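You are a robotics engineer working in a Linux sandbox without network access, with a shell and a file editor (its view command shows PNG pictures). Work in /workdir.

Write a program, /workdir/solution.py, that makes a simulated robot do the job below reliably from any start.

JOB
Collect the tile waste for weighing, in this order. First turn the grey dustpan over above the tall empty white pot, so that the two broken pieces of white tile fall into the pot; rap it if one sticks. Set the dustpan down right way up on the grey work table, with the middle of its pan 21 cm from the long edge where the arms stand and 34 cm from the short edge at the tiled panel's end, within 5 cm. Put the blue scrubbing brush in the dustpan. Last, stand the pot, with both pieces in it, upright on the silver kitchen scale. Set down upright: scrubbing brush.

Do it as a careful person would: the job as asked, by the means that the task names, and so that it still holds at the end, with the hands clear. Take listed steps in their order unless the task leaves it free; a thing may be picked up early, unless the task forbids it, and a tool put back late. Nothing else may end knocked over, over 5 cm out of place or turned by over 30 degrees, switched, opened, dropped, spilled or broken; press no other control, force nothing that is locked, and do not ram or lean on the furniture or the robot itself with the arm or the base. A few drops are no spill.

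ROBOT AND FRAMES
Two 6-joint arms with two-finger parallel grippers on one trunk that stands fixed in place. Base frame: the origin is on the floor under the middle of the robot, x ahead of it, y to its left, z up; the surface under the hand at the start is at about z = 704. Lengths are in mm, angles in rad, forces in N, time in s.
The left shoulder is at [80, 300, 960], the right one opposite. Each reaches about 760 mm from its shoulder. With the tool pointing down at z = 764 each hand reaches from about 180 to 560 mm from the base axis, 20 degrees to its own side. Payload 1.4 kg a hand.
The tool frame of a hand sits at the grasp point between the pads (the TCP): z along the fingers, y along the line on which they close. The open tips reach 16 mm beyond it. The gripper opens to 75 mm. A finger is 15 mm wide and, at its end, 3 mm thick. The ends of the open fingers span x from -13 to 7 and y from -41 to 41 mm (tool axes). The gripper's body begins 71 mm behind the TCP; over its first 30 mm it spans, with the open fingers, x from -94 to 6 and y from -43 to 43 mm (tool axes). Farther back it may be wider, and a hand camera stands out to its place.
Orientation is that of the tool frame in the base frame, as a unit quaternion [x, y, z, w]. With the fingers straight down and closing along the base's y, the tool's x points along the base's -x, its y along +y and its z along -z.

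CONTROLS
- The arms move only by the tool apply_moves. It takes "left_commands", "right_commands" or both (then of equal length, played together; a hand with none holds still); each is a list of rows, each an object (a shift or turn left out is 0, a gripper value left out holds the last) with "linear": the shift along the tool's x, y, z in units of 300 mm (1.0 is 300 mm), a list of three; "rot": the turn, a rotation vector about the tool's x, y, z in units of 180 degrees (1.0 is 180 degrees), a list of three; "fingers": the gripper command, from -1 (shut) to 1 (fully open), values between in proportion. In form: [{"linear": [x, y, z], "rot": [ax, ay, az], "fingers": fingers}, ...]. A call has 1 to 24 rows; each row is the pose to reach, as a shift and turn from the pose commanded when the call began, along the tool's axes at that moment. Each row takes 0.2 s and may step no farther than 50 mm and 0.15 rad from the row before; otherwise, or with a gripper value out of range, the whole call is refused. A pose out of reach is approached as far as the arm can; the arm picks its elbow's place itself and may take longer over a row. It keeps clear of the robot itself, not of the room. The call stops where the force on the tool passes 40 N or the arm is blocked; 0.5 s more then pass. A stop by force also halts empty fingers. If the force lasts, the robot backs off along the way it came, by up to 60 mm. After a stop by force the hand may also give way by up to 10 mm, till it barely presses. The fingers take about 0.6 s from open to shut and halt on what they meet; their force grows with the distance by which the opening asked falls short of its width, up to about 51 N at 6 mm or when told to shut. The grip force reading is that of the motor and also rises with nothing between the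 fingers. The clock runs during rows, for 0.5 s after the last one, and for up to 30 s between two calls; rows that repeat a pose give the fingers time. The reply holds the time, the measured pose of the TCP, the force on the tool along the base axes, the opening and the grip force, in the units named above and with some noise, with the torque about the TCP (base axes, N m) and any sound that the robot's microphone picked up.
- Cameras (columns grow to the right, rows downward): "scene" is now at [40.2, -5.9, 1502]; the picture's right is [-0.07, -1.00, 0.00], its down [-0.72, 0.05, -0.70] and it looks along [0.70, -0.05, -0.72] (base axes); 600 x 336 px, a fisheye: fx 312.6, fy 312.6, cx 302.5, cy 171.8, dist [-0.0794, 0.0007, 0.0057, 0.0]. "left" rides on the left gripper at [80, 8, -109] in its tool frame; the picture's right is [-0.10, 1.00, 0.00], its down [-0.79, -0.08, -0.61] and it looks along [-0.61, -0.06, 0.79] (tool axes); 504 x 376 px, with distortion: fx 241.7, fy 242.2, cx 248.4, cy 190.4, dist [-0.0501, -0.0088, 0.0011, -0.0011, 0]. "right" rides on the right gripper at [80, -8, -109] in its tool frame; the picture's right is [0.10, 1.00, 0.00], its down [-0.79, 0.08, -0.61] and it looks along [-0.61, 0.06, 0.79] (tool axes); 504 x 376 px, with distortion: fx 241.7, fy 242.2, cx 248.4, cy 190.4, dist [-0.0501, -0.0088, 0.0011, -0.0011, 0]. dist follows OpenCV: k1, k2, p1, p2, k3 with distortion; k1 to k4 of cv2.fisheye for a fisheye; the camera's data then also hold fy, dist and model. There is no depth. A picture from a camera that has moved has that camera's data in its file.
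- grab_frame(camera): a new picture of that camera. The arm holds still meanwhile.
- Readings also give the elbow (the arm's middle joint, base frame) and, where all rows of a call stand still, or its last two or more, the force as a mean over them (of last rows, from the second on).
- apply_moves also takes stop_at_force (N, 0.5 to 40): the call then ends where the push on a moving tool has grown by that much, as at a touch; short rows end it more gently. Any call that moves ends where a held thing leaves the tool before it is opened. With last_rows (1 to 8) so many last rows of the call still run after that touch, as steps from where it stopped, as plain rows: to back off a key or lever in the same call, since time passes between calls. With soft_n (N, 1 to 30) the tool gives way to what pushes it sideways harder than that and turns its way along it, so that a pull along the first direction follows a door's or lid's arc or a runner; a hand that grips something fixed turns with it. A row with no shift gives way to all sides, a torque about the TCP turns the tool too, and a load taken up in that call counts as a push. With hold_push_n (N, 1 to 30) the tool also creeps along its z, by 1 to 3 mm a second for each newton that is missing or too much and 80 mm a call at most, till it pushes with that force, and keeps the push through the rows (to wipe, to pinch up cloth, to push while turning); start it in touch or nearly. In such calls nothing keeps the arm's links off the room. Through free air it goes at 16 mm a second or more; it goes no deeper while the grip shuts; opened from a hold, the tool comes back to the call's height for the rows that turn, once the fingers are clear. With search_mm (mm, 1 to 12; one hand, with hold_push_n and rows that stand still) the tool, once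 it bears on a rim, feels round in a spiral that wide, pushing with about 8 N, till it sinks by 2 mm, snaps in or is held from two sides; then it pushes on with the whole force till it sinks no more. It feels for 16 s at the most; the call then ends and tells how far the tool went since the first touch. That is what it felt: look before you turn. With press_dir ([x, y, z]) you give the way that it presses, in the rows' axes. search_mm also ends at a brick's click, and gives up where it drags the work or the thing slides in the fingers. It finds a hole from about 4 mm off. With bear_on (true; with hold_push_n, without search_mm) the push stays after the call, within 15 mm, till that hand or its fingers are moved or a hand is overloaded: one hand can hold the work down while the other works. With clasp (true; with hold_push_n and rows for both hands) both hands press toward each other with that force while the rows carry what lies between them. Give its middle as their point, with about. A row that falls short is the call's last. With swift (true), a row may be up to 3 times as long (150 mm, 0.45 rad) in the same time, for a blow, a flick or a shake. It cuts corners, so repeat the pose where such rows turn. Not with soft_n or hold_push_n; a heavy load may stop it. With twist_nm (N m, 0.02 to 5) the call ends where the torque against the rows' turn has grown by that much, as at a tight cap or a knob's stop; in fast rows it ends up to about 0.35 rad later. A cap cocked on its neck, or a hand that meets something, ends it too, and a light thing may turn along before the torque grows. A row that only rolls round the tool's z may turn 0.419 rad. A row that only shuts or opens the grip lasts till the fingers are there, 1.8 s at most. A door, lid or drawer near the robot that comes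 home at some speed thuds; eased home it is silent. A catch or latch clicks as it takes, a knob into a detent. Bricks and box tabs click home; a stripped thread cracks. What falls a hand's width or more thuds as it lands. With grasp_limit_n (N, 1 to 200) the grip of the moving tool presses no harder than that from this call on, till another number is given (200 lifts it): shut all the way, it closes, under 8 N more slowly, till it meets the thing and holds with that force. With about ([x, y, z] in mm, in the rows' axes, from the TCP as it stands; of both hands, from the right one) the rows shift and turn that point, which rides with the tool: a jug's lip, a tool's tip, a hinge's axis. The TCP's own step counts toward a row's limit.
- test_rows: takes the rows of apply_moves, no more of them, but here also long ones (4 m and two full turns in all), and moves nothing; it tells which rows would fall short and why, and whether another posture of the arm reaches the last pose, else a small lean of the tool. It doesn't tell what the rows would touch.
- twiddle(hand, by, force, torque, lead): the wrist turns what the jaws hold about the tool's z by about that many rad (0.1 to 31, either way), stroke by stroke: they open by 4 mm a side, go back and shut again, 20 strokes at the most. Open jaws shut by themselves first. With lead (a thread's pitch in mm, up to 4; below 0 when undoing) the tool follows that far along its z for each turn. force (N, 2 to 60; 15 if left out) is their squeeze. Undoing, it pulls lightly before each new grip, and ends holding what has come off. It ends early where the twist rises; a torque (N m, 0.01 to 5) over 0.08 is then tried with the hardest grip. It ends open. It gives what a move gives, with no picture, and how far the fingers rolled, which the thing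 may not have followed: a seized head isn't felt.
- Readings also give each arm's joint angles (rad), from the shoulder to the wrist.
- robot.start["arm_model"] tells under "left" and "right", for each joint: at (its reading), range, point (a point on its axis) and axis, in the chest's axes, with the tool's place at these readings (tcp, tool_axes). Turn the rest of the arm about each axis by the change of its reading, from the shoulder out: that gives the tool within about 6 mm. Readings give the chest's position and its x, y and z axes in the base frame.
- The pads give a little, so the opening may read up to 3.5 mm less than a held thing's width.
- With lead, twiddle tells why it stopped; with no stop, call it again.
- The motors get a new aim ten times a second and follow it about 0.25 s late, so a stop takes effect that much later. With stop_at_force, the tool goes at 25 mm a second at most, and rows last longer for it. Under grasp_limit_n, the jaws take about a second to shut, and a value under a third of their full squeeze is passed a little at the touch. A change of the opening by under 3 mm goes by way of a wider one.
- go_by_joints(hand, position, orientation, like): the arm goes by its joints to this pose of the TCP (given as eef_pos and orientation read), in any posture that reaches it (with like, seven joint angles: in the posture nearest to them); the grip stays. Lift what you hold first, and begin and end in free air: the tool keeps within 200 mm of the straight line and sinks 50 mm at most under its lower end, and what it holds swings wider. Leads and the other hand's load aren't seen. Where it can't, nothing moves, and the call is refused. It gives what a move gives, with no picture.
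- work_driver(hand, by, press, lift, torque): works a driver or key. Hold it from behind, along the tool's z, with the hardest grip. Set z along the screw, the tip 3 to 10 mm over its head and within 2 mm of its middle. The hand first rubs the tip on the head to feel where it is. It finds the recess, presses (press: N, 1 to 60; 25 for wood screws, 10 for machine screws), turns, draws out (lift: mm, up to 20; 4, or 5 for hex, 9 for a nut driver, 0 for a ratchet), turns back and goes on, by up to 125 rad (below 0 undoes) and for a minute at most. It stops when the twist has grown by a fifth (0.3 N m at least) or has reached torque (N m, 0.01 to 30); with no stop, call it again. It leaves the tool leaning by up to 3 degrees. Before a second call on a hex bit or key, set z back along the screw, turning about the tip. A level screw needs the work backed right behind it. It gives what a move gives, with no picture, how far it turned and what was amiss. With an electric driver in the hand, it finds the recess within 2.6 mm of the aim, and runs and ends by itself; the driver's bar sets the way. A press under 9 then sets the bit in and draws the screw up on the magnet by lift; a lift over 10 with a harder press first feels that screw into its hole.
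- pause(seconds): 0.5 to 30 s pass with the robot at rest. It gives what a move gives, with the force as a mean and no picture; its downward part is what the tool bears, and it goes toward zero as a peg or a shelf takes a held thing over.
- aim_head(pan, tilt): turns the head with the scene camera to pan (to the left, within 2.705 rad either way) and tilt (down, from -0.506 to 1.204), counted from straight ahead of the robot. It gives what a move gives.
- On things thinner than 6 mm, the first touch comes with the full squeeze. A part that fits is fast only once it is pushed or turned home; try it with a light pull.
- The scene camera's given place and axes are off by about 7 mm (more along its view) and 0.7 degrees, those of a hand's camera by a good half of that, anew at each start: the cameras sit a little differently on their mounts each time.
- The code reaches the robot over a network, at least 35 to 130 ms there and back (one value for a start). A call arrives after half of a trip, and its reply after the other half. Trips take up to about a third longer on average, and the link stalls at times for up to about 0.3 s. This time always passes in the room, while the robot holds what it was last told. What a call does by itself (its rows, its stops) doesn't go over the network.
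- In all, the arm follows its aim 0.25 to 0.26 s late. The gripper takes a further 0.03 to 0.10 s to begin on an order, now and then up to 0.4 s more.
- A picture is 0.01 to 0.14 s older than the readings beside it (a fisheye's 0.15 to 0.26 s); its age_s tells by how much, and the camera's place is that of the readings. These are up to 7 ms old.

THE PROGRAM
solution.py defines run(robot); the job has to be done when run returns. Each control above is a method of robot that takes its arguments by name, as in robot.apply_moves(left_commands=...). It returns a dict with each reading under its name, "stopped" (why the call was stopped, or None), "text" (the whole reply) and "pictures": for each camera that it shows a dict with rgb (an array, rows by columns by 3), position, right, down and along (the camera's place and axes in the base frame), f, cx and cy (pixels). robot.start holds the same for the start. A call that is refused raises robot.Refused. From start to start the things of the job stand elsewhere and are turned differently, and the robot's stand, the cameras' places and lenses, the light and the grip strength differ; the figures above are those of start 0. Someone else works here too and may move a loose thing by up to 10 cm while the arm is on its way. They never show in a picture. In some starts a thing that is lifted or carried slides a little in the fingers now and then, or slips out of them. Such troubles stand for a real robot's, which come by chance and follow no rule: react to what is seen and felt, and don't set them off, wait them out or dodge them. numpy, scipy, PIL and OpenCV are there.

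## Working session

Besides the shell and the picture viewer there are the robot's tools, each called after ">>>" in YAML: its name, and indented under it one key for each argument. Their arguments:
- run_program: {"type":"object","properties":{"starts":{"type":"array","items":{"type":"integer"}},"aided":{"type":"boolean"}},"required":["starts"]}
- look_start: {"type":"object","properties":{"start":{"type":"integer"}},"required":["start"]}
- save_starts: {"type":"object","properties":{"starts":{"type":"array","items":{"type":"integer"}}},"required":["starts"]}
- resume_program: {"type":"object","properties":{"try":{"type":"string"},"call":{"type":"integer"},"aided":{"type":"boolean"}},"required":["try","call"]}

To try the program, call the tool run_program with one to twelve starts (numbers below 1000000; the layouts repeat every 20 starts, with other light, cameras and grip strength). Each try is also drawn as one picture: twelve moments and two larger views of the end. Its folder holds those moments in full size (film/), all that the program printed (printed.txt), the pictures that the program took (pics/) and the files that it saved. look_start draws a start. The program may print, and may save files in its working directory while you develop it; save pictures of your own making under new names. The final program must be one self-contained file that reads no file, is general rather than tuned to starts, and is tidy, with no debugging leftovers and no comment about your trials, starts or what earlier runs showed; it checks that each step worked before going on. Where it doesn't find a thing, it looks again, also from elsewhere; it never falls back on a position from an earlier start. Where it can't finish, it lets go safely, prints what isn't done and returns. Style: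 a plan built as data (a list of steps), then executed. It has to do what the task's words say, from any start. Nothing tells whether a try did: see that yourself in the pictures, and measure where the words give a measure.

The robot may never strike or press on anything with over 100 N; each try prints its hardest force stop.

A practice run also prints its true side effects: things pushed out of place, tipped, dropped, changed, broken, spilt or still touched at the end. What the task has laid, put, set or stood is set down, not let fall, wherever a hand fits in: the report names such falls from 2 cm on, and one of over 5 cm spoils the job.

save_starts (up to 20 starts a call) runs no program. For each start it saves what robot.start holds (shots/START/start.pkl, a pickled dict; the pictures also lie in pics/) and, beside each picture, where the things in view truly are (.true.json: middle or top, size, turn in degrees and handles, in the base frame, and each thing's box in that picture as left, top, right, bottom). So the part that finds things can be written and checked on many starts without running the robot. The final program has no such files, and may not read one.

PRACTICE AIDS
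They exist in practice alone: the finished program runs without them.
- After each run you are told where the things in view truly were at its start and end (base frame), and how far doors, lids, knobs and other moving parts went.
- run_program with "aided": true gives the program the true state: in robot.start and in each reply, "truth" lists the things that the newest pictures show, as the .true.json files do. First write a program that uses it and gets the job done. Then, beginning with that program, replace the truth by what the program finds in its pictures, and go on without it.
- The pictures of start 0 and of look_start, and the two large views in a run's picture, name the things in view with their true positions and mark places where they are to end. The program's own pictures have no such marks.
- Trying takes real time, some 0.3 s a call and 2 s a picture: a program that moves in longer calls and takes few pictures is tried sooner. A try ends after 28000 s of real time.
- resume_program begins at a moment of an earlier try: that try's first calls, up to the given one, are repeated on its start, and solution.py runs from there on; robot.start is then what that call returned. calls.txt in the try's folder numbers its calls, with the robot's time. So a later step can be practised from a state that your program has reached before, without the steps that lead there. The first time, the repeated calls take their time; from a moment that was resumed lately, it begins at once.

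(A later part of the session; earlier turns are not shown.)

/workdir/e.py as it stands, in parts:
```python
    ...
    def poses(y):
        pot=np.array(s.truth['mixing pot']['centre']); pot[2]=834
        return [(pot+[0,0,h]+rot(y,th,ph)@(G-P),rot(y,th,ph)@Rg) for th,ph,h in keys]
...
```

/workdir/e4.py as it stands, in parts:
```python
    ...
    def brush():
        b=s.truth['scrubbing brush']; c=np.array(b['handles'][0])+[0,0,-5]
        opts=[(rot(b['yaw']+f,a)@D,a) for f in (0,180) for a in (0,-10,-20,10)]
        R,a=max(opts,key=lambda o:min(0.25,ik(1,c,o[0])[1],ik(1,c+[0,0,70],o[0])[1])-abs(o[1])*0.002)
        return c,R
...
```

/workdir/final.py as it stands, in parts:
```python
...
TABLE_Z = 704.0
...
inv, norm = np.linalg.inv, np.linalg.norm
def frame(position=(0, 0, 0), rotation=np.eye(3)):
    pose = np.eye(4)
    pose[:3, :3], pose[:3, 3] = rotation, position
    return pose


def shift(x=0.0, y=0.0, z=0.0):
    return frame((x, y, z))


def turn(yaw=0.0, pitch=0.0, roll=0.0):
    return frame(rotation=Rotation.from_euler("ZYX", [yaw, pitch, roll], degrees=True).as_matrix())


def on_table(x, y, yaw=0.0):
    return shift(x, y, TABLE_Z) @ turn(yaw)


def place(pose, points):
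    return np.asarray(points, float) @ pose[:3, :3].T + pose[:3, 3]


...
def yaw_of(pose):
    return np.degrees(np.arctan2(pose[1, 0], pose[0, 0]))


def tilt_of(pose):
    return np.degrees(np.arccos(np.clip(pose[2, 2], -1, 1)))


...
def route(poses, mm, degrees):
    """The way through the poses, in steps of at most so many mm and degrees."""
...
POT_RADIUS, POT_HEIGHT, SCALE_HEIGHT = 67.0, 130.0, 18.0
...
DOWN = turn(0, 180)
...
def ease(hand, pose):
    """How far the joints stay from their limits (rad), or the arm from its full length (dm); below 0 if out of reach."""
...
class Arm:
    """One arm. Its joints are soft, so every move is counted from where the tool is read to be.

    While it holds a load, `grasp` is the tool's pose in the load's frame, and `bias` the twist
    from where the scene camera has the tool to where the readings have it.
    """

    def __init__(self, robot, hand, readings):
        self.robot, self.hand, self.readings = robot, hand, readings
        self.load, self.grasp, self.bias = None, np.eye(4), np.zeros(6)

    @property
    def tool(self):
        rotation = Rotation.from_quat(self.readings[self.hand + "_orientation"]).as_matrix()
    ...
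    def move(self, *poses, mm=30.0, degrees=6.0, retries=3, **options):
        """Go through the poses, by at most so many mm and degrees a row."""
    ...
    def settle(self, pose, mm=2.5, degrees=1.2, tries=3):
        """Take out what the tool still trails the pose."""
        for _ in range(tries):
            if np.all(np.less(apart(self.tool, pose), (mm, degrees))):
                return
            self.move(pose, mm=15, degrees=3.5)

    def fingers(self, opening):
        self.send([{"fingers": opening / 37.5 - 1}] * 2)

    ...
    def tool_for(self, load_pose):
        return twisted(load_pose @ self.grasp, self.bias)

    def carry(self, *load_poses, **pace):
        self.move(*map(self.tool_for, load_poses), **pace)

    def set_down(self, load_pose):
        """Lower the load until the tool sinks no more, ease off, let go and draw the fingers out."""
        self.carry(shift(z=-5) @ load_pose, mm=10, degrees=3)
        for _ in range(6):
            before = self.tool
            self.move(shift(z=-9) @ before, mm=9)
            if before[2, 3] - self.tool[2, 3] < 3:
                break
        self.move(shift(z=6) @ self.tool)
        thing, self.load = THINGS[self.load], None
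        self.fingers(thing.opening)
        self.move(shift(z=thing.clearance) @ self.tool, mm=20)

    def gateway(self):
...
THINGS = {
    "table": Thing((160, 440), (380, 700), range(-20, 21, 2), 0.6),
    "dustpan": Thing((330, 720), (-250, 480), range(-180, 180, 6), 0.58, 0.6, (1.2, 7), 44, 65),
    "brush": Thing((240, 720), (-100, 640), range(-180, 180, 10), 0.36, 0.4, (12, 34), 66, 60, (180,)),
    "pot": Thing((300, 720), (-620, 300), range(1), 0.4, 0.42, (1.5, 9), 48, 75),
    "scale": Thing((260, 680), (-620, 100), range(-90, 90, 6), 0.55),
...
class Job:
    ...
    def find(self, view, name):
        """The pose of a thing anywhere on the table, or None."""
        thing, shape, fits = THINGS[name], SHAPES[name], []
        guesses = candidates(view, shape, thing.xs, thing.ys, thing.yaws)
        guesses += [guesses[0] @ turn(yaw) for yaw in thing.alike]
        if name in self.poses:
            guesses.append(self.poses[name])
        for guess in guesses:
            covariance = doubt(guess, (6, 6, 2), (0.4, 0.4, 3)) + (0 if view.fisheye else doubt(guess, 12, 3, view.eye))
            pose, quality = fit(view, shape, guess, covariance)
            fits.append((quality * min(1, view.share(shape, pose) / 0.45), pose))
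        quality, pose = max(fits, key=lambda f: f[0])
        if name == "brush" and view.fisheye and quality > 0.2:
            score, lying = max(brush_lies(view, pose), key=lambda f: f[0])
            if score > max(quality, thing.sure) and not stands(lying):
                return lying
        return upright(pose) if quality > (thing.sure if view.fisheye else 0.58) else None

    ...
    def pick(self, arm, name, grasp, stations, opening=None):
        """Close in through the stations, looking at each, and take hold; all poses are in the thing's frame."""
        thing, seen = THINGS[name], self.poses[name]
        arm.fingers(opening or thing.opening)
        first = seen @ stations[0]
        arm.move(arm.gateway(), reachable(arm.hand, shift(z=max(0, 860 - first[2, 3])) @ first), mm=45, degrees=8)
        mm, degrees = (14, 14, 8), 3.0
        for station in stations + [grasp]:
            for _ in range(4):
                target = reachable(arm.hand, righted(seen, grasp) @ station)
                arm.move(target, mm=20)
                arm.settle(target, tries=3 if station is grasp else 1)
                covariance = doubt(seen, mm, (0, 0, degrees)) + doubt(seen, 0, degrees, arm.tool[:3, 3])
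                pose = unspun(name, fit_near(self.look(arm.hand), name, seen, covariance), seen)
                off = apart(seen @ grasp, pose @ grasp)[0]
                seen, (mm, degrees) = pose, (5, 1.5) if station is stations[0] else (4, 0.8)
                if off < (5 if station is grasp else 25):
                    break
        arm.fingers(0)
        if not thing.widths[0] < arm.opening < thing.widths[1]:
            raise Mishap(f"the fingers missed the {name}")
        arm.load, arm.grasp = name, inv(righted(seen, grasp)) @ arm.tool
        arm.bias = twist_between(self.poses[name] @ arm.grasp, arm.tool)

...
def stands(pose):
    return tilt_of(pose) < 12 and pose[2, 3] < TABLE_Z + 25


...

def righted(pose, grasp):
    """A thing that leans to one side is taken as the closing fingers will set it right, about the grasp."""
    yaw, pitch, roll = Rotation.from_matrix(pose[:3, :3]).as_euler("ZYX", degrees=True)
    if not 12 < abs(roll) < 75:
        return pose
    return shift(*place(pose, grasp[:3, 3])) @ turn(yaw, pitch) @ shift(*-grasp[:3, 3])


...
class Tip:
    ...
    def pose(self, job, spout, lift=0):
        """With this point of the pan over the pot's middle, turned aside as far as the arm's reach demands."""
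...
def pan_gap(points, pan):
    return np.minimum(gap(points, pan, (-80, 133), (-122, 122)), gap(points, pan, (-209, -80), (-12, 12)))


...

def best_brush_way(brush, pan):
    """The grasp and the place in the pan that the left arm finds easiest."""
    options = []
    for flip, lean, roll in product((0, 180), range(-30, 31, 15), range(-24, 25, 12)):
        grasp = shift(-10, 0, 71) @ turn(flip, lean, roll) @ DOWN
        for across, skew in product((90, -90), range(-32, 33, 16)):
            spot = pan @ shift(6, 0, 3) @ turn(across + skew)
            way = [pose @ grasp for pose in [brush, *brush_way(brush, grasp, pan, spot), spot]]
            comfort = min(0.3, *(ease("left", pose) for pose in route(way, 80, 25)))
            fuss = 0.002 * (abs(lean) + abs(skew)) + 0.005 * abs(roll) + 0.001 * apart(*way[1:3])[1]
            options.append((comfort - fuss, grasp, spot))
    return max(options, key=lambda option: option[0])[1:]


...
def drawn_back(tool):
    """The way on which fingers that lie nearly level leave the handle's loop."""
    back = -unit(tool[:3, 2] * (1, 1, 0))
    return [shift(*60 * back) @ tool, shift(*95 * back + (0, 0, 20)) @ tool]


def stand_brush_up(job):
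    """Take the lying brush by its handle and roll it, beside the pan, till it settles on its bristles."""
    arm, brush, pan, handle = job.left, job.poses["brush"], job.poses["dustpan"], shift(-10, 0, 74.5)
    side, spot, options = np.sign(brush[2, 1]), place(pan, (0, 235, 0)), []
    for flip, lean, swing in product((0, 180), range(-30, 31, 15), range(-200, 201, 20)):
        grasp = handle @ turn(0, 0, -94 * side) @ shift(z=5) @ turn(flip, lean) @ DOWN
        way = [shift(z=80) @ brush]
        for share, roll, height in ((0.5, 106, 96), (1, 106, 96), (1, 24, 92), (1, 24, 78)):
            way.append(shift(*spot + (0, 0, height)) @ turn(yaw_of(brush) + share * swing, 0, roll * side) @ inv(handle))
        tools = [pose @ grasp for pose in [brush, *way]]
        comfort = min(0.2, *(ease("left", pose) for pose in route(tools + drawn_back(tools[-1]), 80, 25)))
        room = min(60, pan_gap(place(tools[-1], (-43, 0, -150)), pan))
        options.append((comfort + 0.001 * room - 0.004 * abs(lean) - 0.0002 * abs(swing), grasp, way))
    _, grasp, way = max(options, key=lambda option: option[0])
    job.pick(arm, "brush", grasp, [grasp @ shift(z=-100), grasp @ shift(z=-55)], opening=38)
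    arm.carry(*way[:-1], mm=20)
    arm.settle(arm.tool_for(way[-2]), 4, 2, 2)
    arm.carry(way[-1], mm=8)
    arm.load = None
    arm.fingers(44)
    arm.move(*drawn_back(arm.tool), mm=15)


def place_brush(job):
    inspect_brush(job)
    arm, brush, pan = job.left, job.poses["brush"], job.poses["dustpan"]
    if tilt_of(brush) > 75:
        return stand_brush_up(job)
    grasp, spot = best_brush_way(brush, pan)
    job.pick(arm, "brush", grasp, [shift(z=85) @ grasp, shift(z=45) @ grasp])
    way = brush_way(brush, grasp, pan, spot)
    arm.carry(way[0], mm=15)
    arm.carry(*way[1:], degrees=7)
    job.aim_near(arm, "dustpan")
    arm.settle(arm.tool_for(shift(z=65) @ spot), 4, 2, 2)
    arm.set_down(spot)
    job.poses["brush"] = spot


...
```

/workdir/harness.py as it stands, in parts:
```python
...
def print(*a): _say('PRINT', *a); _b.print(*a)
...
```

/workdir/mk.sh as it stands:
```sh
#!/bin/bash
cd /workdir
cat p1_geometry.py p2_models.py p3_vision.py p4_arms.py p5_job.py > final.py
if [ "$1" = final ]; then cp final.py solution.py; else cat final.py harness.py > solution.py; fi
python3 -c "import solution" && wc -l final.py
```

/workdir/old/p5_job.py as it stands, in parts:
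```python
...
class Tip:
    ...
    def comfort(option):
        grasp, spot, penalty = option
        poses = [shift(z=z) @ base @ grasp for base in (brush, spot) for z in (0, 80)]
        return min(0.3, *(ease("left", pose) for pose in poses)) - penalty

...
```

View /workdir/runs/049_start257/film.png

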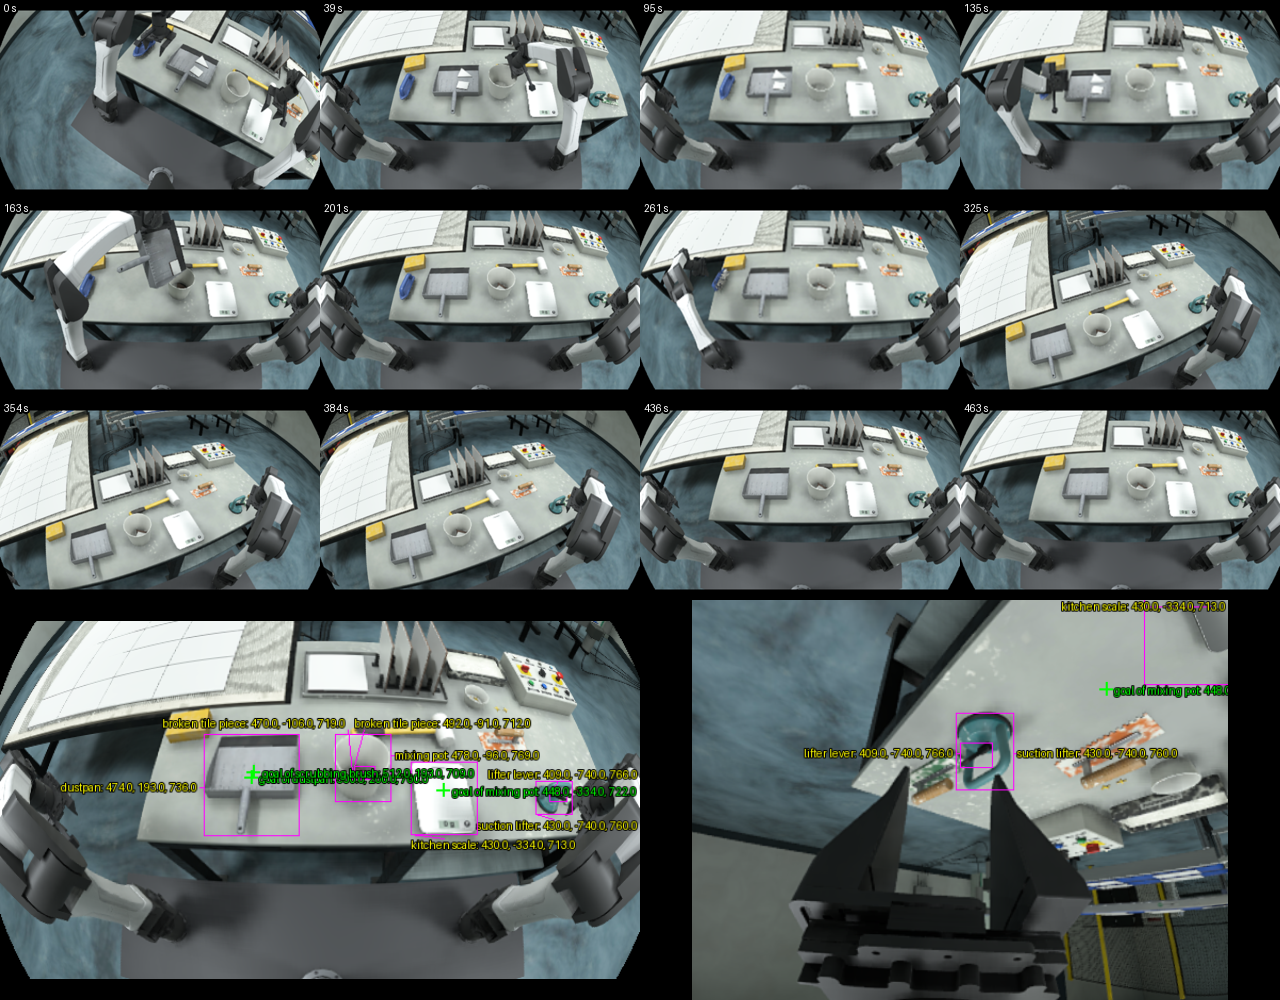

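```bash
cd /workdir && grep -n -v "TRUE pan" runs/049_start257/full.txt | sed -n '/^28[89]:/,$p' | cut -c1-250 | head -75; cat mont.py
```

```text
288:    fit brush q 0.30 sh 1.00 [586.9 557 740.7] [167.2 -4.9 -105.5] moved [-7.8 -12 -1 ] 4.9
289: 250.0 l place_brush/inspect_brush/fingers 2 [231.7 582.8 983.5] [59.7 -31.1 -0.9] w 74.8 F [-2 -2 -2] lag [2 -2 4 -0 -1 1] ease 0.79 0.78 
290: 252.8 l place_brush/inspect_brush/move 11 [576.7 530.7 893.4] [20.4 -30.2 1.7] w 74.8 F [-12 -5 -2] lag [7 -5 7 0 -1 -1] ease 0.26 0.22 
291:  PIC 39 left place_brush/inspect_brush ustpan [474 193 736] t0 | ng pot [478 -96 769] t0 | brush [551 504 730] t106 | tri [492 -91 712] t180 | quad [470 -106 719] t0
292:    fit brush q 0.40 sh 0.00 [569.8 532.5 698.4] [-13.3 -2.2 7.4] moved [10.1 30.4 -4.1] 8.5
293:    fit brush q 0.49 sh 0.44 [527.7 524.3 729.3] [-1.7 17.4 0.8] moved [6.4 36.8 -0.6] 0.4
294:    fit brush q 0.21 sh 0.53 [582.3 482.6 731.2] [-21.8 -21 1.4] moved [24.1 6.9 2 ] 9.0
295:    fit brush q 0.22 sh 0.50 [561 483.6 752.1] [-16.4 -3.6 2.8] moved [31.2 19.3 0.5] 5.7
296:    fit brush q 0.33 sh 0.42 [588.8 541 733.2] [-13.9 -5.4 93.7] moved [-11.7 -10.8 -8 ] 13.0
297:    fit brush q 0.52 sh 0.56 [565.6 475.5 745.2] [-15.1 -11.8 -101.2] moved [5.4 -1.7 4.1] 9.2
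298:    fit brush q 0.32 sh 0.47 [552.2 533.7 699.2] [173.8 2.6 -4.7] moved [-0.8 31.8 -4 ] 10.9
299:    fit brush q 0.06 sh 0.00 [557.2 505.5 737.2] [136.2 24 -5.8] moved [15.7 34.1 0.1] 1.5
300:    fit brush q 0.49 sh 0.00 [507.4 527.5 732.7] [-179.1 -18.2 -3.8] moved [-5.9 42.1 0.3] 3.5
301:    fit brush q 0.20 sh 0.00 [536.4 490.5 748 ] [170.5 0.9 -3.1] moved [9.9 26.7 -3.7] 9.4
302:    fit brush q 0.60 sh 0.54 [554 477.3 747.1] [168.7 2.9 102.4] moved [-0.4 -3 6.5] 8.5
303:    fit brush q 0.21 sh 0.64 [596.7 580.3 747.6] [170.6 -3.1 -111.9] moved [9.8 23.4 6.8] 7.3
304: 256.8 l place_brush/stand_brush_up/pick/fingers 2 [578 531.2 893.9] [20.3 -30.4 1.8] w 37.8 F [-0 -1 1] lag [6 -5 6 -0 -0 -0] ease 0.25 0.22 
305: 259.8 l place_brush/stand_brush_up/pick/move 12 [535.9 566.3 856.7] [-3.9 -31.3 -7.8] w 37.8 F [-2 -2 -2] lag [2 3 9 -0 -1 -0] ease 0.26 0.24 
306: 261.0 l place_brush/stand_brush_up/pick/move 3 [530.3 574.7 818 ] [-2.9 -30.6 -8.8] w 37.8 F [-6 -7 1] lag [4 2 4 -0 -1 -0] ease 0.30 0.27 
307: 261.8 l stand_brush_up/pick/settle/move 1 [531.6 575.6 815.3] [-3.2 -30.9 -8.8] w 37.8 F [-1 -2 1] lag [4 1 2 -1 -1 -0] ease 0.30 0.26 
308:  PIC 40 left place_brush/stand_brush_up/pick ustpan [474 193 736] t0 | ng pot [478 -96 769] t0 | brush [551 504 730] t106 | tri [492 -91 712] t180 | quad [470 -106 719] t0
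309:    fit brush q 0.52 sh 0.89 [544.5 480.8 748.7] [169.9 -2.1 105.2] moved [-9.9 0.5 8.1] 3.2
310:    fit brush q 0.51 sh 0.89 [544.6 481.1 749 ] [170.1 -2.2 105.3] moved [-9.7 0.8 8.3] 3.0
311:    fit brush q 0.44 sh 0.87 [560.7 477.6 748.7] [-11 2.5 -103.4] moved [6.3 -2.7 8.1] 4.4
312: 263.8 l place_brush/stand_brush_up/pick/move 2 [540.3 569 779.3] [-4.6 -30.3 -10.3] w 37.8 F [-13 -8 2] lag [7 -4 4 -0 -1 -1] ease 0.24 0.22 
313: 264.5 l stand_brush_up/pick/settle/move 1 [543.2 564.4 778.1] [-5.2 -30.7 -10.5] w 37.8 F [4 4 0] lag [7 -4 7 -0 -1 -0] ease 0.24 0.23 
314:  PIC 41 left place_brush/stand_brush_up/pick ustpan [474 193 736] t0 | ng pot [478 -96 769] t0 | brush [551 504 730] t106 | tri [492 -91 712] t180 | quad [470 -106 719] t0
315:    fit brush q 0.49 sh 0.80 [547.8 474.7 745.5] [170.2 -1.3 105.4] moved [3.3 -6.1 -3.2] 0.9
316:    fit brush q 0.50 sh 0.80 [548.8 474.2 745.4] [170.5 -0.9 105.8] moved [4.3 -6.5 -3.4] 1.4
317:    fit brush q 0.42 sh 0.81 [559.6 473.5 748.3] [-11.7 1.8 -104.5] moved [15.1 -7.2 -0.4] 1.8
318: 266.4 l place_brush/stand_brush_up/pick/move 3 [570.6 540.2 737.1] [-4.8 -31.6 -11.2] w 37.8 F [-13 -7 4] lag [7 0 1 0 -1 0] ease 0.21 0.19 
319: 267.2 l stand_brush_up/pick/settle/move 1 [572.9 545.2 735.4] [-5.1 -32.2 -10 ] w 37.8 F [-1 0 2] lag [4 -0 -4 -0 -0 1] ease 0.21 0.19 
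320: 267.9 l stand_brush_up/pick/settle/move 1 [569.8 544.1 727.8] [-4.5 -31.8 -10.5] w 37.6 F [-9 -6 3] lag [4 1 -1 -0 -0 1] ease 0.22 0.19 
321: 268.7 l stand_brush_up/pick/settle/move 1 [569.4 544.4 728.6] [-4.4 -31.5 -10.7] w 37.6 F [-8 -4 1] lag [4 1 0 -0 -0 0] ease 0.21 0.17 
322:  PIC 42 left place_brush/stand_brush_up/pick ustpan [474 193 736] t0 | ng pot [478 -96 769] t0 | brush [551 504 730] t106 | tri [492 -91 712] t180 | quad [470 -106 719] t0
323:    fit brush q 0.43 sh 0.66 [546.7 474.7 743.8] [168.9 -0.6 105.3] moved [-1 0 -1.7] 1.4
324:    fit brush q 0.42 sh 0.65 [543.4 476.7 748.7] [168.8 -0.9 108.8] moved [-4.4 2 3.3] 3.6
325:    fit brush q 0.35 sh 0.69 [555.1 472.6 745.5] [-11.6 2.2 -102.8] moved [7.3 -2.1 0 ] 3.3
326: 270.6 l place_brush/stand_brush_up/pick/fingers 2 [569.4 544.4 728.6] [-4.2 -31.2 -11 ] w 17.5 F [-7 -5 1] lag [4 1 0 -0 -0 0] ease 0.19 0.17 
327: 275.9 l place_brush/stand_brush_up/carry/move 24 [508.3 425.5 784.5] [-90.9 -27 42.7] w 17.3 F [6 3 -5] lag [10 1 19 0 -3 -0] ease 0.46 0.47 
328:      TRUE brush [483 423 754] 63 109.0 [513 424 770]
329: 277.7 l place_brush/stand_brush_up/carry/move 6 [513.3 426.6 800.1] [-102.2 -9.4 78.1] w 17.2 F [-2 -1 4] lag [3 -1 -0 -1 -1 0] ease -0.00 -0.02 
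330:      TRUE brush [512 433 756] 25 107.0 [527 429 786]
331: 278.5 l place_brush/stand_brush_up/carry/move 2 [513.3 426.7 800.1] [-102.2 -9.5 78 ] w 17.2 F [-1 -1 4] lag [3 -3 -7 -1 -1 -0] ease 0.00 -0.05 left hand out of reach, approached as far as the arm can: row 1 (row 1: joint 4 at its end (1 is at t
332:      TRUE brush [512 433 756] 25 107.0 [527 429 786]
333: 280.0 l place_brush/stand_brush_up/fingers 2 [513.5 426.1 800.1] [-102.2 -9.5 78 ] w 44.1 F [-0 -0 1] lag [2 -2 -7 -1 -1 -0] ease 0.00 -0.05 
334:      TRUE brush [501 428 747] 1 114.0 [504 419 780]
335: 281.0 l place_brush/stand_brush_up/move 7 [498 430.3 792.1] [-101.9 -10.8 76.4] w 44.4 F [1 0 -5] lag [-11 1 0 -0 -3 0] ease 0.01 -0.13 left hand out of reach, approached as far as the arm can: row 2 (row 2: joint 4 at its end (1 is at the shoul
336:      TRUE brush [499 428 746] 0 113.0 [503 419 779]
337: 286.2 l review/survey/park/move 23 [231.4 577.6 984.6] [59.6 -30.8 -0.6] w 44.4 F [-3 -3 -2] lag [-21 4 -18 -1 -2 1] ease 0.78 0.85 heard: thud, thud, thud
338:      TRUE brush [597 875 26] 106 35.0 [571 896 16]
339:  PIC 43 scene review/survey ustpan [474 193 736] t0 | ng pot [478 -96 769] t0 | brush [597 875 26] t106 | tri [492 -91 712] t180 | quad [470 -106 719] t0
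340:    find dustpan (array([514.2, 196.8, 703.8]), -1) [0.79, 0.78, 0.44, 0.31, 0.28]
341:    find brush None [0.06, 0.06, 0.06, 0.05, 0.04]
342:  PIC 44 scene review/survey/search ustpan [474 193 736] t0 | ng pot [478 -96 769] t0 | brush [597 875 26] t106 | tri [492 -91 712] t180 | quad [470 -106 719] t0
343:    find brush None [0.06, 0.06, 0.06, 0.06, 0.05]
344:  PIC 45 scene review/survey/search ustpan [474 193 736] t0 | ng pot [478 -96 769] t0 | brush [597 875 26] t106 | tri [492 -91 712] t180 | quad [470 -106 719] t0
345:    find brush None [0.07, 0.06, 0.04, 0.0, 0.0]
346: 300.5 l survey/search/look_out/move 11 [319.6 212 1038.3] [0.3 -11.9 -0.3] w 44.4 F [-3 2 -5] lag [-19 4 -9 -1 -2 0] ease 0.17 0.23 
347:  PIC 46 left review/survey/search ustpan [474 193 736] t0 | ng pot [478 -96 769] t0 | brush [597 875 26] t106 | tri [492 -91 712] t180 | quad [470 -106 719] t0
348:    find brush None [0.11, 0.09, 0.05, 0.05, 0.04]
349: 305.0 l survey/search/park/move 12 [228.2 579.5 980 ] [59.6 -30 0.2] w 44.4 F [-2 -5 -3] lag [-18 3 -15 -1 -2 1] ease 0.78 0.85 
350:      TRUE brush [597 875 26] 106 35.0 [571 896 16]
351: 307.8 r survey/search/look_out/move 11 [319.4 -211.5 1042.3] [-0.3 -12.2 0 ] w 48.3 F [-4 -4 -5] lag [-4 2 -1 0 0 1] ease 0.16 0.16 
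352:  PIC 47 right review/survey/search ustpan [474 193 736] t0 | ng pot [478 -96 769] t0 | tri [492 -91 712] t180 | quad [470 -106 719] t0
353:    find brush None [0.0, 0.0, 0.0, 0.0, 0.0]
354: 311.8 r survey/search/park/move 12 [233.5 -577.9 976.5] [-59.1 -30 -0.2] w 48.3 F [-4 5 -4] lag [-5 -1 2 0 0 -0] ease 0.79 0.78 
355:    find pot (array([472.4, -91.9, 718.5]), 4) [0.65, 0.57, 0.26, 0.22, 0.22]
356:    find scale (array([434.1, -333.4, 702.9]), 0) [0.92, 0.91, 0.91, 0.6, 0.44]
357:PRINT Trouble: the brush is not to be seen.
358:  PIC 48 scene review/survey ustpan [474 193 736] t0 | ng pot [478 -96 769] t0 | tri [492 -91 712] t180 | quad [470 -106 719] t0
359:    find dustpan (array([514.1, 196.5, 703.6]), -1) [0.78, 0.76, 0.43, 0.32, 0.29]
360:    find brush None [0.06, 0.06, 0.05, 0.05, 0.05]
361:  PIC 49 scene review/survey/search ustpan [474 193 736] t0 | ng pot [478 -96 769] t0 | tri [492 -91 712] t180 | quad [470 -106 719] t0
362:    find brush None [0.06, 0.06, 0.06, 0.05, 0.05]
import sys,pickle,cv2,numpy as np
def mont(run,idx,cols=3,scale=1.0,out='pics/a.png'):
    L=pickle.load(open(f'{run}/log.pkl','rb')); ims=[]
    for i in idx:
        e=L[i]; im=e['pic']['rgb'][:,:,::-1]
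        if e['cam']!='scene': im=im[::-1,::-1]
        else: im=cv2.resize(im[30:300,120:482],(504,376),interpolation=cv2.INTER_CUBIC)
        im=cv2.resize(np.ascontiguousarray(im),None,fx=scale,fy=scale,interpolation=cv2.INTER_CUBIC); cv2.putText(im,str(i),(5,20),0,.7,(0,255,255),2); ims.append(im)
    while len(ims)%cols: ims.append(ims[0]*0)
    cv2.imwrite(out,np.vstack([np.hstack(ims[i:i+cols]) for i in range(0,len(ims),cols)]))
if __name__=='__main__':
    mont(sys.argv[1],eval(sys.argv[2]),int(sys.argv[3]) if len(sys.argv)>3 else 3,float(sys.argv[4]) if len(sys.argv)>4 else 1.0)
```

```bash
cd /workdir && cat > x41.py <<'EOF'
from final import *
np.set_printoptions(precision=2,suppress=True,linewidth=200)
handle=shift(-10,0,74.5)
def lying(p,yaw,side,roll=106,h=16): return shift(p[0],p[1],704+h)@turn(yaw,0,roll*side)@inv(handle)
for sx,sy in ((380,-20),(380,-120),(430,-70),(480,-20),(480,-120)):
  pan=on_table(sx+65,sy+262)
  for dx in (-40,0,45):
    spot=place(pan,(dx,235,0)); out=[]
    side=1
    for flip,lean,yaw in product((0,180),range(-30,31,15),range(0,360,15)):
        grasp=handle@turn(0,0,-94*side)@shift(z=5)@turn(flip,lean)@DOWN
        way=[lying(spot,yaw,side),lying(spot,yaw,side,106,96),lying(spot,yaw,side,24,92),lying(spot,yaw,side,24,78)]
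        tools=[w@grasp for w in way]
        c=min(ease('left',p) for p in route(tools+drawn_back(tools[-1]),80,25))
        z=tools[-1][:3,2]
        out.append((round(c,2),flip,lean,yaw,round(np.degrees(np.arctan2(z[1],z[0]))),round(float(pan_gap(place(tools[-1],(-43,0,-150)),pan)))))
    out.sort(reverse=True); print(sx,sy,dx,[tuple(float(v) if i==0 else int(v) for i,v in enumerate(o)) for o in out[:4]], sum(o[0]>.2 for o in out), sum(o[0]>.2 and o[-1]>40 for o in out))
EOF
python3 x41.py
```

```text
380 -20 -40 [(0.4, 180, 0, 150, 60, 0), (0.36, 180, -15, 165, 59, 0), (0.33, 0, 0, 75, -15, 212), (0.32, 180, 0, 180, 90, 0)] 21 10
380 -20 0 [(0.43, 180, -15, 165, 59, 0), (0.41, 180, -30, 180, 58, 0), (0.37, 0, -15, 60, -14, 197), (0.35, 0, -30, 45, -13, 197)] 16 7
380 -20 45 [(0.45, 180, -15, 165, 59, 0), (0.45, 0, -15, 60, -14, 191), (0.43, 180, -30, 180, 58, 0), (0.43, 0, -30, 45, -13, 190)] 13 7
380 -120 -40 [(0.32, 180, 0, 150, 60, 0), (0.32, 180, 0, 135, 45, 33), (0.32, 0, 0, 45, -45, 249), (0.31, 180, 0, 165, 75, 0)] 22 9
380 -120 0 [(0.4, 180, -15, 150, 44, 0), (0.39, 180, 0, 135, 45, 0), (0.34, 0, 0, 60, -30, 224), (0.33, 0, -15, 45, -29, 223)] 19 8
380 -120 45 [(0.45, 180, -15, 150, 44, 0), (0.43, 180, -30, 165, 43, 0), (0.38, 0, -15, 45, -29, 222), (0.36, 0, -30, 30, -28, 221)] 14 6
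430 -70 -40 [(0.42, 0, -15, 60, -14, 211), (0.34, 180, -15, 165, 59, 0), (0.33, 0, -30, 45, -13, 211), (0.32, 180, 0, 150, 60, 0)] 18 9
430 -70 0 [(0.47, 0, -15, 60, -14, 197), (0.39, 180, -15, 150, 44, 0), (0.38, 0, -30, 45, -13, 197), (0.36, 180, -15, 165, 59, 0)] 12 6
430 -70 45 [(0.44, 180, -30, 165, 43, 0), (0.43, 0, -30, 45, -13, 190), (0.37, 0, -30, 30, -28, 221), (0.36, 180, -30, 180, 58, 0)] 10 5
480 -20 -40 [(0.46, 0, -30, 45, -13, 211), (0.44, 180, -30, 180, 58, 0), (0.33, 180, -15, 165, 59, 0), (0.32, 0, -15, 45, -29, 231)] 11 6
480 -20 0 [(0.53, 0, -30, 45, -13, 197), (0.45, 180, -30, 180, 58, 0), (0.36, 180, -30, 165, 43, 0), (0.32, 0, -30, 30, -28, 223)] 6 3
480 -20 45 [(0.37, 0, -30, 30, -28, 221), (0.32, 180, -30, 180, 58, 0), (0.29, 180, -30, 195, 73, 0), (0.21, 0, -30, 45, -13, 190)] 4 2
480 -120 -40 [(0.46, 180, -15, 150, 44, 33), (0.45, 180, -30, 165, 43, 35), (0.4, 0, -15, 45, -29, 231), (0.38, 0, -30, 30, -28, 231)] 11 5
480 -120 0 [(0.49, 180, -30, 165, 43, 0), (0.44, 0, -30, 30, -28, 223), (0.33, 180, -15, 165, 59, 0), (0.31, 0, -15, 30, -44, 245)] 10 5
480 -120 45 [(0.5, 0, -30, 30, -28, 221), (0.48, 180, -30, 165, 43, 0), (0.32, 180, -30, 180, 58, 0), (0.31, 0, -30, 15, -43, 245)] 6 3
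```

```bash
cd /workdir && for r in runs/048* runs/049*; do echo $r pot $(grep "find pot" $r/full.txt | sed 's/.*, *\([0-9.]*\) *\]), .*/\1/' | head -9| tr '\n' ' ') pan $(grep "find dustpan" $r/full.txt | sed 's/.*, *\([0-9.]*\) *\]), .*/\1/' | head -9 | tr '\n' ' '); done; grep -n "pot" runs/049_start257/full.txt | grep "fi[nt]" | cut -c1-160 | head -24
```

```text
runs/048_start240 pot 707 712.4 715.4 720.9 pan 703.7 703.5 704.8 704.2 704.7
runs/048_start241 pot 707.2 709.2 710.9 712.9 724.4 pan 702.6 702.8 702 703.1 703.6 702
runs/048_start242 pot 706.2 708.3 709.5 722.3 pan 702.1 703.8 703.8 703.5 703.5
runs/048_start244 pot 705.7 706.2 705.3 705.5 705.7 705.8 726.5 pan 703.7 704.2 705 704.2 703.4 704.9 704.9 704.9
runs/048_start245 pot 707.6 710.1 710.2 724 pan 703.3 703.2 703.5 703.7 704.1
runs/048_start247 pot 706 708.5 709.3 717.3 pan 700.7 703.7 702.8 702.3 703.8
runs/048_start248 pot 706.5 706.4 706.6 708.5 721 pan 702.8 703.5 703 701.3 700.4 700.6
runs/048_start249 pot 705.3 706.7 709.3 710.2 718.6 pan 706.3 704.9 704 703.9 704 704.2
runs/048_start250 pot 705.9 709.8 714.2 715.9 723.1 pan 703.1 703 702.1 703.7 703.6 703.4
runs/048_start251 pot 707.6 710.2 710.4 721.6 pan 700.5 703.9 704.3 704.2 704.7
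runs/048_start252 pot 706.6 707.1 709.1 709.7 725.1 pan 701.7 704.3 703.5 703.6 703.4 703.8
runs/048_start253 pot 706.6 709 712.1 714.2 727 pan 700.9 703.8 703.9 702.8 701.1 700.8
runs/049_start254 pot 707.7 710.6 712.2 713.6 717.8 pan 703.2 703.8 703.4 703.4 703.8 703.9
runs/049_start255 pot 705.2 708.9 709.2 711.9 720.7 pan 703.8 704.6 704.1 705.1 704.6 705.1
runs/049_start256 pot 706.9 708.6 712.4 714.3 714.6 725.2 pan 702.1 702.7 703.1 703 702.2 701.7 701.5
runs/049_start257 pot 704.9 707.7 710.9 712.8 715.8 717.4 718.5 718.9 721.4 pan 703 703.9 703.3 703.8 703.2 703.7 702 703.8 703.6
runs/049_start258 pot 704.9 707.1 708.8 709.7 712.3 715 717.5 723.2 pan 702.9 704.3 704.3 704.8 704.7 704.2 703.1 703.5 703.5
runs/049_start259 pot 706.6 709.8 711 713.4 721.2 pan 702.7 704.1 702.6 702 703.1 704.5
runs/049_start260 pot 706.9 709 709.7 709.9 725.1 pan 702 703.9 704.9 703.7 704.5 704
runs/049_start261 pot 708.5 711.7 711.7 713.7 716.2 722 pan 704.7 703.9 704.1 703.9 704.2 704.5 703.5
9:    find pot (array([492.3, -115.5, 704.9]), 0) [0.58, 0.28, 0.24, 0.22]
12:  22.9 r bring_pot_near/lift_pot/pick/fingers 2 [227.3 -578.1 979.3] [-59.8 -30.4 0.1] w 47.9 F [-1 3 -2] lag [0 0 -0 -0 0 0] ease 0.79 0.79 
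17:    fit pot q 0.83 sh 0.75 [497.5 -113.1 710.3] [-0.1 -2.2 0.3] moved [5.2 2.4 5.4] 2.2
21:    fit pot q 0.65 sh 0.81 [498.5 -115.6 710.4] [-0 -3 0.3] moved [0.9 -2.5 0.1] 0.9
27:    fit pot q 0.66 sh 0.67 [493.8 -115.5 707.7] [-0.1 -2.6 0.3] moved [-4.6 0.1 -2.7] 0.4
28:  36.2 r bring_pot_near/lift_pot/pick/fingers 2 [511.3 -176.6 804.9] [13.5 -23 4.5] w 3.5 F [-1 1 1] lag [-6 3 -5 -0 -0 0] ease 1.09 1.12 
33:    fit pot q 0.50 sh 0.79 [477.5 -94 729.3] [3.9 0.6 2.6] moved [6 -1 4] 2.7
39:  45.0 r bring_pot_near/set_down/fingers 2 [486.8 -142.5 800.8] [18.5 -25.1 1.8] w 48.3 F [0 -0 2] lag [-8 5 -7 -0 -0 1] ease 1.20 1.24 
45:    find pot (array([475.7, -88.2, 707.7]), 4) [0.57, 0.56, 0.29, 0.27, 0.23]
79:    find pot (array([473.5, -87.9, 710.9]), 4) [0.6, 0.55, 0.26, 0.24, 0.23]
112:    find pot (array([472.9, -88.5, 712.8]), 4) [0.61, 0.56, 0.27, 0.27, 0.23]
140:    fit pot q 0.65 sh 1.00 [470.8 -87.4 713.6] [3.9 0.1 0.1] moved [-2.1 1.1 0.7] 0.1
145:    fit pot q 0.56 sh 0.59 [474.3 -88.8 713.8] [3.9 -0.1 0.1] moved [3.5 -1.5 0.2] 0.2
152:    fit pot q 0.57 sh 0.43 [473.6 -88.9 714.1] [4.2 -0 -0 ] moved [-0.8 -0.1 0.3] 0.3
165:    fit pot q 0.52 sh 0.66 [480 -91.2 714 ] [4.3 0 -0.1] moved [6.5 -2.3 -0.2] 0.1
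176:    fit pot q 0.49 sh 0.76 [478.8 -90.6 714.5] [4.3 0.2 0.1] moved [-1.2 0.6 0.5] 0.2
214:    find pot (array([474.4, -92.9, 715.8]), 4) [0.63, 0.56, 0.22, 0.21, 0.19]
274:    find pot (array([474 , -92.2, 717.4]), 4) [0.65, 0.57, 0.27, 0.26, 0.22]
355:    find pot (array([472.4, -91.9, 718.5]), 4) [0.65, 0.57, 0.26, 0.22, 0.22]
373:    find pot (array([471.9, -91.7, 718.9]), 4) [0.65, 0.57, 0.28, 0.21, 0.19]
391:    find pot (array([471.2, -91.6, 721.4]), 4) [0.66, 0.56, 0.27, 0.23, 0.22]
409:    find pot (array([470.3, -91.4, 721.7]), 4) [0.65, 0.55, 0.24, 0.24, 0.21]
427:    find pot (array([469.2, -91.4, 722.3]), 4) [0.65, 0.55, 0.26, 0.22, 0.21]
445:    find pot (array([470.2, -91.6, 723.4]), 4) [0.66, 0.57, 0.27, 0.26, 0.25]
```

```bash
cd /workdir && python3 - <<'EOF'
def rep(f,old,new):
    s=open(f).read(); assert s.count(old)==1,(f,old,s.count(old)); open(f,'w').write(s.replace(old,new))
rep('p5_job.py','''        if name in self.poses:
            guesses.append(self.poses[name])
''','''        if name in self.poses and stands(self.poses[name]):
            guesses.append(grounded(self.poses[name]))
''')
rep('p5_job.py','''def righted(pose, grasp):''','''def grounded(pose):
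    """At the height of the table or of the scale, whichever is nearer."""
    return shift(z=SCALE_HEIGHT * (pose[2, 3] > TABLE_Z + SCALE_HEIGHT / 2)) @ on_table(*pose[:2, 3], yaw_of(pose))


def righted(pose, grasp):''')
rep('p5_job.py','''        thing, seen = THINGS[name], self.poses[name]
        arm.fingers(opening or thing.opening)
''','''        thing, seen = THINGS[name], self.poses[name]
        arm.release = opening or thing.opening
        arm.fingers(arm.release)
''')
rep('p4_arms.py','''    While it holds a load, `grasp` is the tool's pose in the load's frame, and `bias` the twist
    from where the scene camera has the tool to where the readings have it.
''','''    While it holds a load, `grasp` is the tool's pose in the load's frame, `bias` the twist from where
    the scene camera has the tool to where the readings have it, and `release` the opening that lets go.
''')
rep('p4_arms.py','''        self.load, self.grasp, self.bias = None, np.eye(4), np.zeros(6)
''','''        self.load, self.grasp, self.bias, self.release = None, np.eye(4), np.zeros(6), 75
''')
rep('p4_arms.py','''        self.fingers(thing.opening)
        self.move(shift(z=thing.clearance) @ self.tool, mm=20)
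''','''        self.fingers(self.release)
        self.move(shift(z=thing.clearance) @ self.tool, mm=20)
''')
s=open('p5_job.py').read()
i=s.index('def stand_brush_up'); j=s.index('def place_brush')
new='''def best_righting(brush, pan):
    """A grasp on the lying brush's handle, and a way that rolls it beside the pan till it would settle on its bristles.

    If no grasp leaves the wrist room to roll it and draw back, the way lays it down turned, for a better grasp.
    """
    handle, side, options = shift(-10, 0, 74.5), np.sign(brush[2, 1]), []
    grasps = [handle @ turn(0, 0, -94 * side) @ shift(z=5) @ turn(flip, lean) @ DOWN
              for flip, lean in product((0, 180), range(-30, 31, 15))]
    for ahead, swing in product((-35, 0), range(-195, 196, 15)):
        spot = place(pan, (ahead, 235, 0))
        halfway, over, laid, rolled, stood = (
            shift(*spot + (0, 0, height)) @ turn(yaw_of(brush) + share * swing, 0, roll * side) @ inv(handle)
            for share, roll, height in ((0.5, 106, 96), (1, 106, 96), (1, 106, 16), (1, 24, 92), (1, 24, 78)))
        way = [shift(z=80) @ brush, halfway, over]
        rolling = [comfort([laid @ grasp, over @ grasp, stood @ grasp, *drawn_back(stood @ grasp)])
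                   * (pan_gap(place(stood @ grasp, (-43, 0, -150)), pan) > 30) for grasp in grasps]
        for grasp, room in zip(grasps, rolling):
            score = min(0.2, comfort([pose @ grasp for pose in [brush, *way]])) - 0.0002 * abs(swing) - 0.2 * abs(grasp[0, 2])
            options.append((score + 3 * min(0, room - 0.25), grasp, [*way, rolled, stood]))
            options.append((score + 3 * min(0, max(rolling) - 0.35) - 0.12, grasp, [*way, laid]))
    return max(options, key=lambda option: option[0])[1:]


def stand_brush_up(job):
    arm = job.left
    grasp, way = best_righting(job.poses["brush"], job.poses["dustpan"])
    job.pick(arm, "brush", grasp, [grasp @ shift(z=-100), grasp @ shift(z=-55)], opening=38)
    arm.carry(*way[:-1], mm=20)
    arm.settle(arm.tool_for(way[-2]), 4, 2, 2)
    if tilt_of(way[-1]) > 75:
        return arm.set_down(way[-1])
    arm.carry(way[-1], mm=8)
    arm.load = None
    arm.fingers(44)
    arm.move(*drawn_back(arm.tool), mm=15)


'''
s=s[:i]+new+s[j:]
s=s.replace('''def best_brush_way(brush, pan):''','''def comfort(tools):
    """The left arm's least ease on the way through these poses."""
    return min(ease("left", pose) for pose in route(tools, 80, 25))


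def best_brush_way(brush, pan):''')
old='''            comfort = min(0.3, *(ease("left", pose) for pose in route(way, 80, 25)))
'''
assert old in s
s=s.replace(old,'').replace("options.append((comfort - fuss, grasp, spot))","options.append((min(0.3, comfort(way)) - fuss, grasp, spot))")
open('p5_job.py','w').write(s)
EOF
./mk.sh && cat > x42.py <<'EOF'
from final import *
import time
from multiprocessing import Pool
handle=shift(-10,0,74.5)
def one(k):
    rng=np.random.default_rng(k)
    sx,sy=rng.choice([380,430,480]),rng.choice([-20,-70,-120]); pan=on_table(sx+65,sy+262)
    p=place(pan,(rng.uniform(-150,90),rng.uniform(150,320),0)) if k%4 else place(pan,(rng.uniform(-30,60),rng.uniform(-50,80),0))
    b=shift(p[0],p[1],720)@turn(rng.uniform(0,360),0,106*rng.choice([-1,1]))@inv(handle); out=[]
    for st in range(3):
        t=time.process_time(); g,way=best_righting(b,pan); t=time.process_time()-t
        c=comfort([x@g for x in [b,*way[:3]]])
        if tilt_of(way[-1])<75:
            out.append(f"roll carry {c:.2f} room {comfort([x@g for x in way[2:]]+drawn_back(way[-1]@g)):.2f} lean {np.degrees(np.arcsin(g[0,2])):.0f}"); break
        out.append(f"lay carry {c:.2f} lean {np.degrees(np.arcsin(g[0,2])):.0f}"); b=shift(*rng.normal(0,6,2))@way[-1]@frame(rotation=way[-1][:3,:3].T@turn(rng.normal(0,5))[:3,:3]@way[-1][:3,:3])
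    return f"{sx} {sy} {p[:2].round()} {t:.1f}s "+' | '.join(out)
with Pool(8) as P: print('\n'.join(P.map(one,range(48))))
EOF
nproc; time python3 x42.py
```

```text
1135 final.py
2
480 -70 [539. 147.] 4.2s roll carry 0.28 room 0.19 lean 15
430 -70 [573. 367.] 3.6s roll carry 0.05 room 0.16 lean 15
480 -20 [467. 530.] 4.0s roll carry -0.31 room 0.53 lean -30
480 -20 [452. 528.] 3.4s roll carry 0.41 room 0.32 lean -15
480 -120 [561. 219.] 4.2s roll carry 0.51 room 0.48 lean 15
480 -120 [589. 380.] 3.2s roll carry -0.56 room 0.50 lean -15
430 -70 [427. 405.] 4.2s roll carry 0.37 room 0.32 lean -0
480 -70 [610. 474.] 4.0s lay carry 0.03 lean -0 | roll carry 0.52 room 0.34 lean -15
480 -20 [604. 233.] 4.6s roll carry 0.37 room 0.32 lean 15
430 -120 [414. 395.] 3.8s roll carry 0.41 room 0.32 lean 0
480 -120 [445. 433.] 4.2s roll carry 0.48 room 0.47 lean 15
380 -20 [415. 494.] 4.5s lay carry 0.08 lean 0 | roll carry 0.39 room 0.38 lean -0
430 -20 [550. 217.] 4.1s roll carry -0.04 room 0.43 lean 30
480 -120 [600. 430.] 3.6s roll carry 0.21 room 0.31 lean -15
380 -120 [382. 411.] 3.9s roll carry 0.28 room 0.34 lean -0
480 -120 [591. 351.] 3.3s roll carry 0.24 room 0.19 lean 15
430 -70 [504. 154.] 4.7s roll carry 0.35 room 0.31 lean -0
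480 -120 [434. 387.] 4.3s roll carry 0.72 room 0.30 lean -15
480 -70 [567. 390.] 4.4s roll carry 0.73 room 0.33 lean 30
430 -70 [567. 389.] 4.4s lay carry 0.07 lean 15 | roll carry 0.28 room 0.28 lean -0
480 -20 [557. 208.] 4.5s roll carry 0.24 room 0.30 lean -15
380 -120 [440. 413.] 4.3s lay carry 0.20 lean 0 | roll carry 0.49 room 0.28 lean -0
480 -70 [443. 357.] 4.1s roll carry 0.41 room 0.41 lean -15
380 -120 [449. 314.] 5.0s roll carry 0.49 room 0.21 lean 0
430 -20 [501. 267.] 4.5s roll carry 0.30 room 0.27 lean -0
430 -20 [345. 429.] 4.6s roll carry 0.25 room 0.25 lean -0
480 -70 [451. 353.] 4.0s roll carry 0.07 room 0.30 lean 15
380 -120 [370. 313.] 4.3s roll carry 0.57 room 0.32 lean -0
430 -120 [545. 192.] 4.6s roll carry 0.66 room 0.35 lean 15
480 -20 [517. 480.] 4.1s roll carry 0.07 room 0.43 lean 30
380 -20 [398. 408.] 4.5s roll carry 0.37 room 0.28 lean -0
430 -120 [361. 406.] 4.5s roll carry 0.43 room 0.31 lean -0
480 -20 [567. 241.] 3.9s roll carry 0.17 room 0.15 lean -30
480 -70 [531. 496.] 3.7s roll carry -0.04 room 0.34 lean 30
380 -20 [504. 433.] 4.4s roll carry 0.46 room 0.30 lean -15
380 -70 [405. 501.] 4.6s roll carry -0.01 room 0.28 lean 15
430 -20 [501. 308.] 4.3s roll carry -0.10 room 0.28 lean 30
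380 -120 [454. 304.] 4.6s roll carry 0.38 room 0.29 lean -0
380 -70 [355. 464.] 4.2s roll carry 0.53 room 0.32 lean -0
480 -70 [524. 365.] 4.2s roll carry -0.08 room 0.32 lean 15
430 -120 [527. 214.] 4.1s roll carry 0.33 room 0.24 lean 0
430 -120 [529. 313.] 4.8s roll carry 0.15 room 0.32 lean -0
380 -120 [400. 438.] 4.3s roll carry 0.49 room 0.30 lean -0
430 -70 [356. 345.] 5.0s roll carry 0.26 room 0.28 lean -0
480 -20 [538. 245.] 4.2s roll carry 0.51 room 0.30 lean 15
480 -70 [522. 472.] 5.0s roll carry 0.52 room 0.31 lean 15
430 -120 [364. 338.] 4.5s roll carry 0.40 room 0.31 lean -0
380 -120 [476. 371.] 3.7s lay carry 0.28 lean 0 | roll carry 0.49 room 0.33 lean -0
real	1m57.082s
user	3m45.532s
sys	0m0.230s
```

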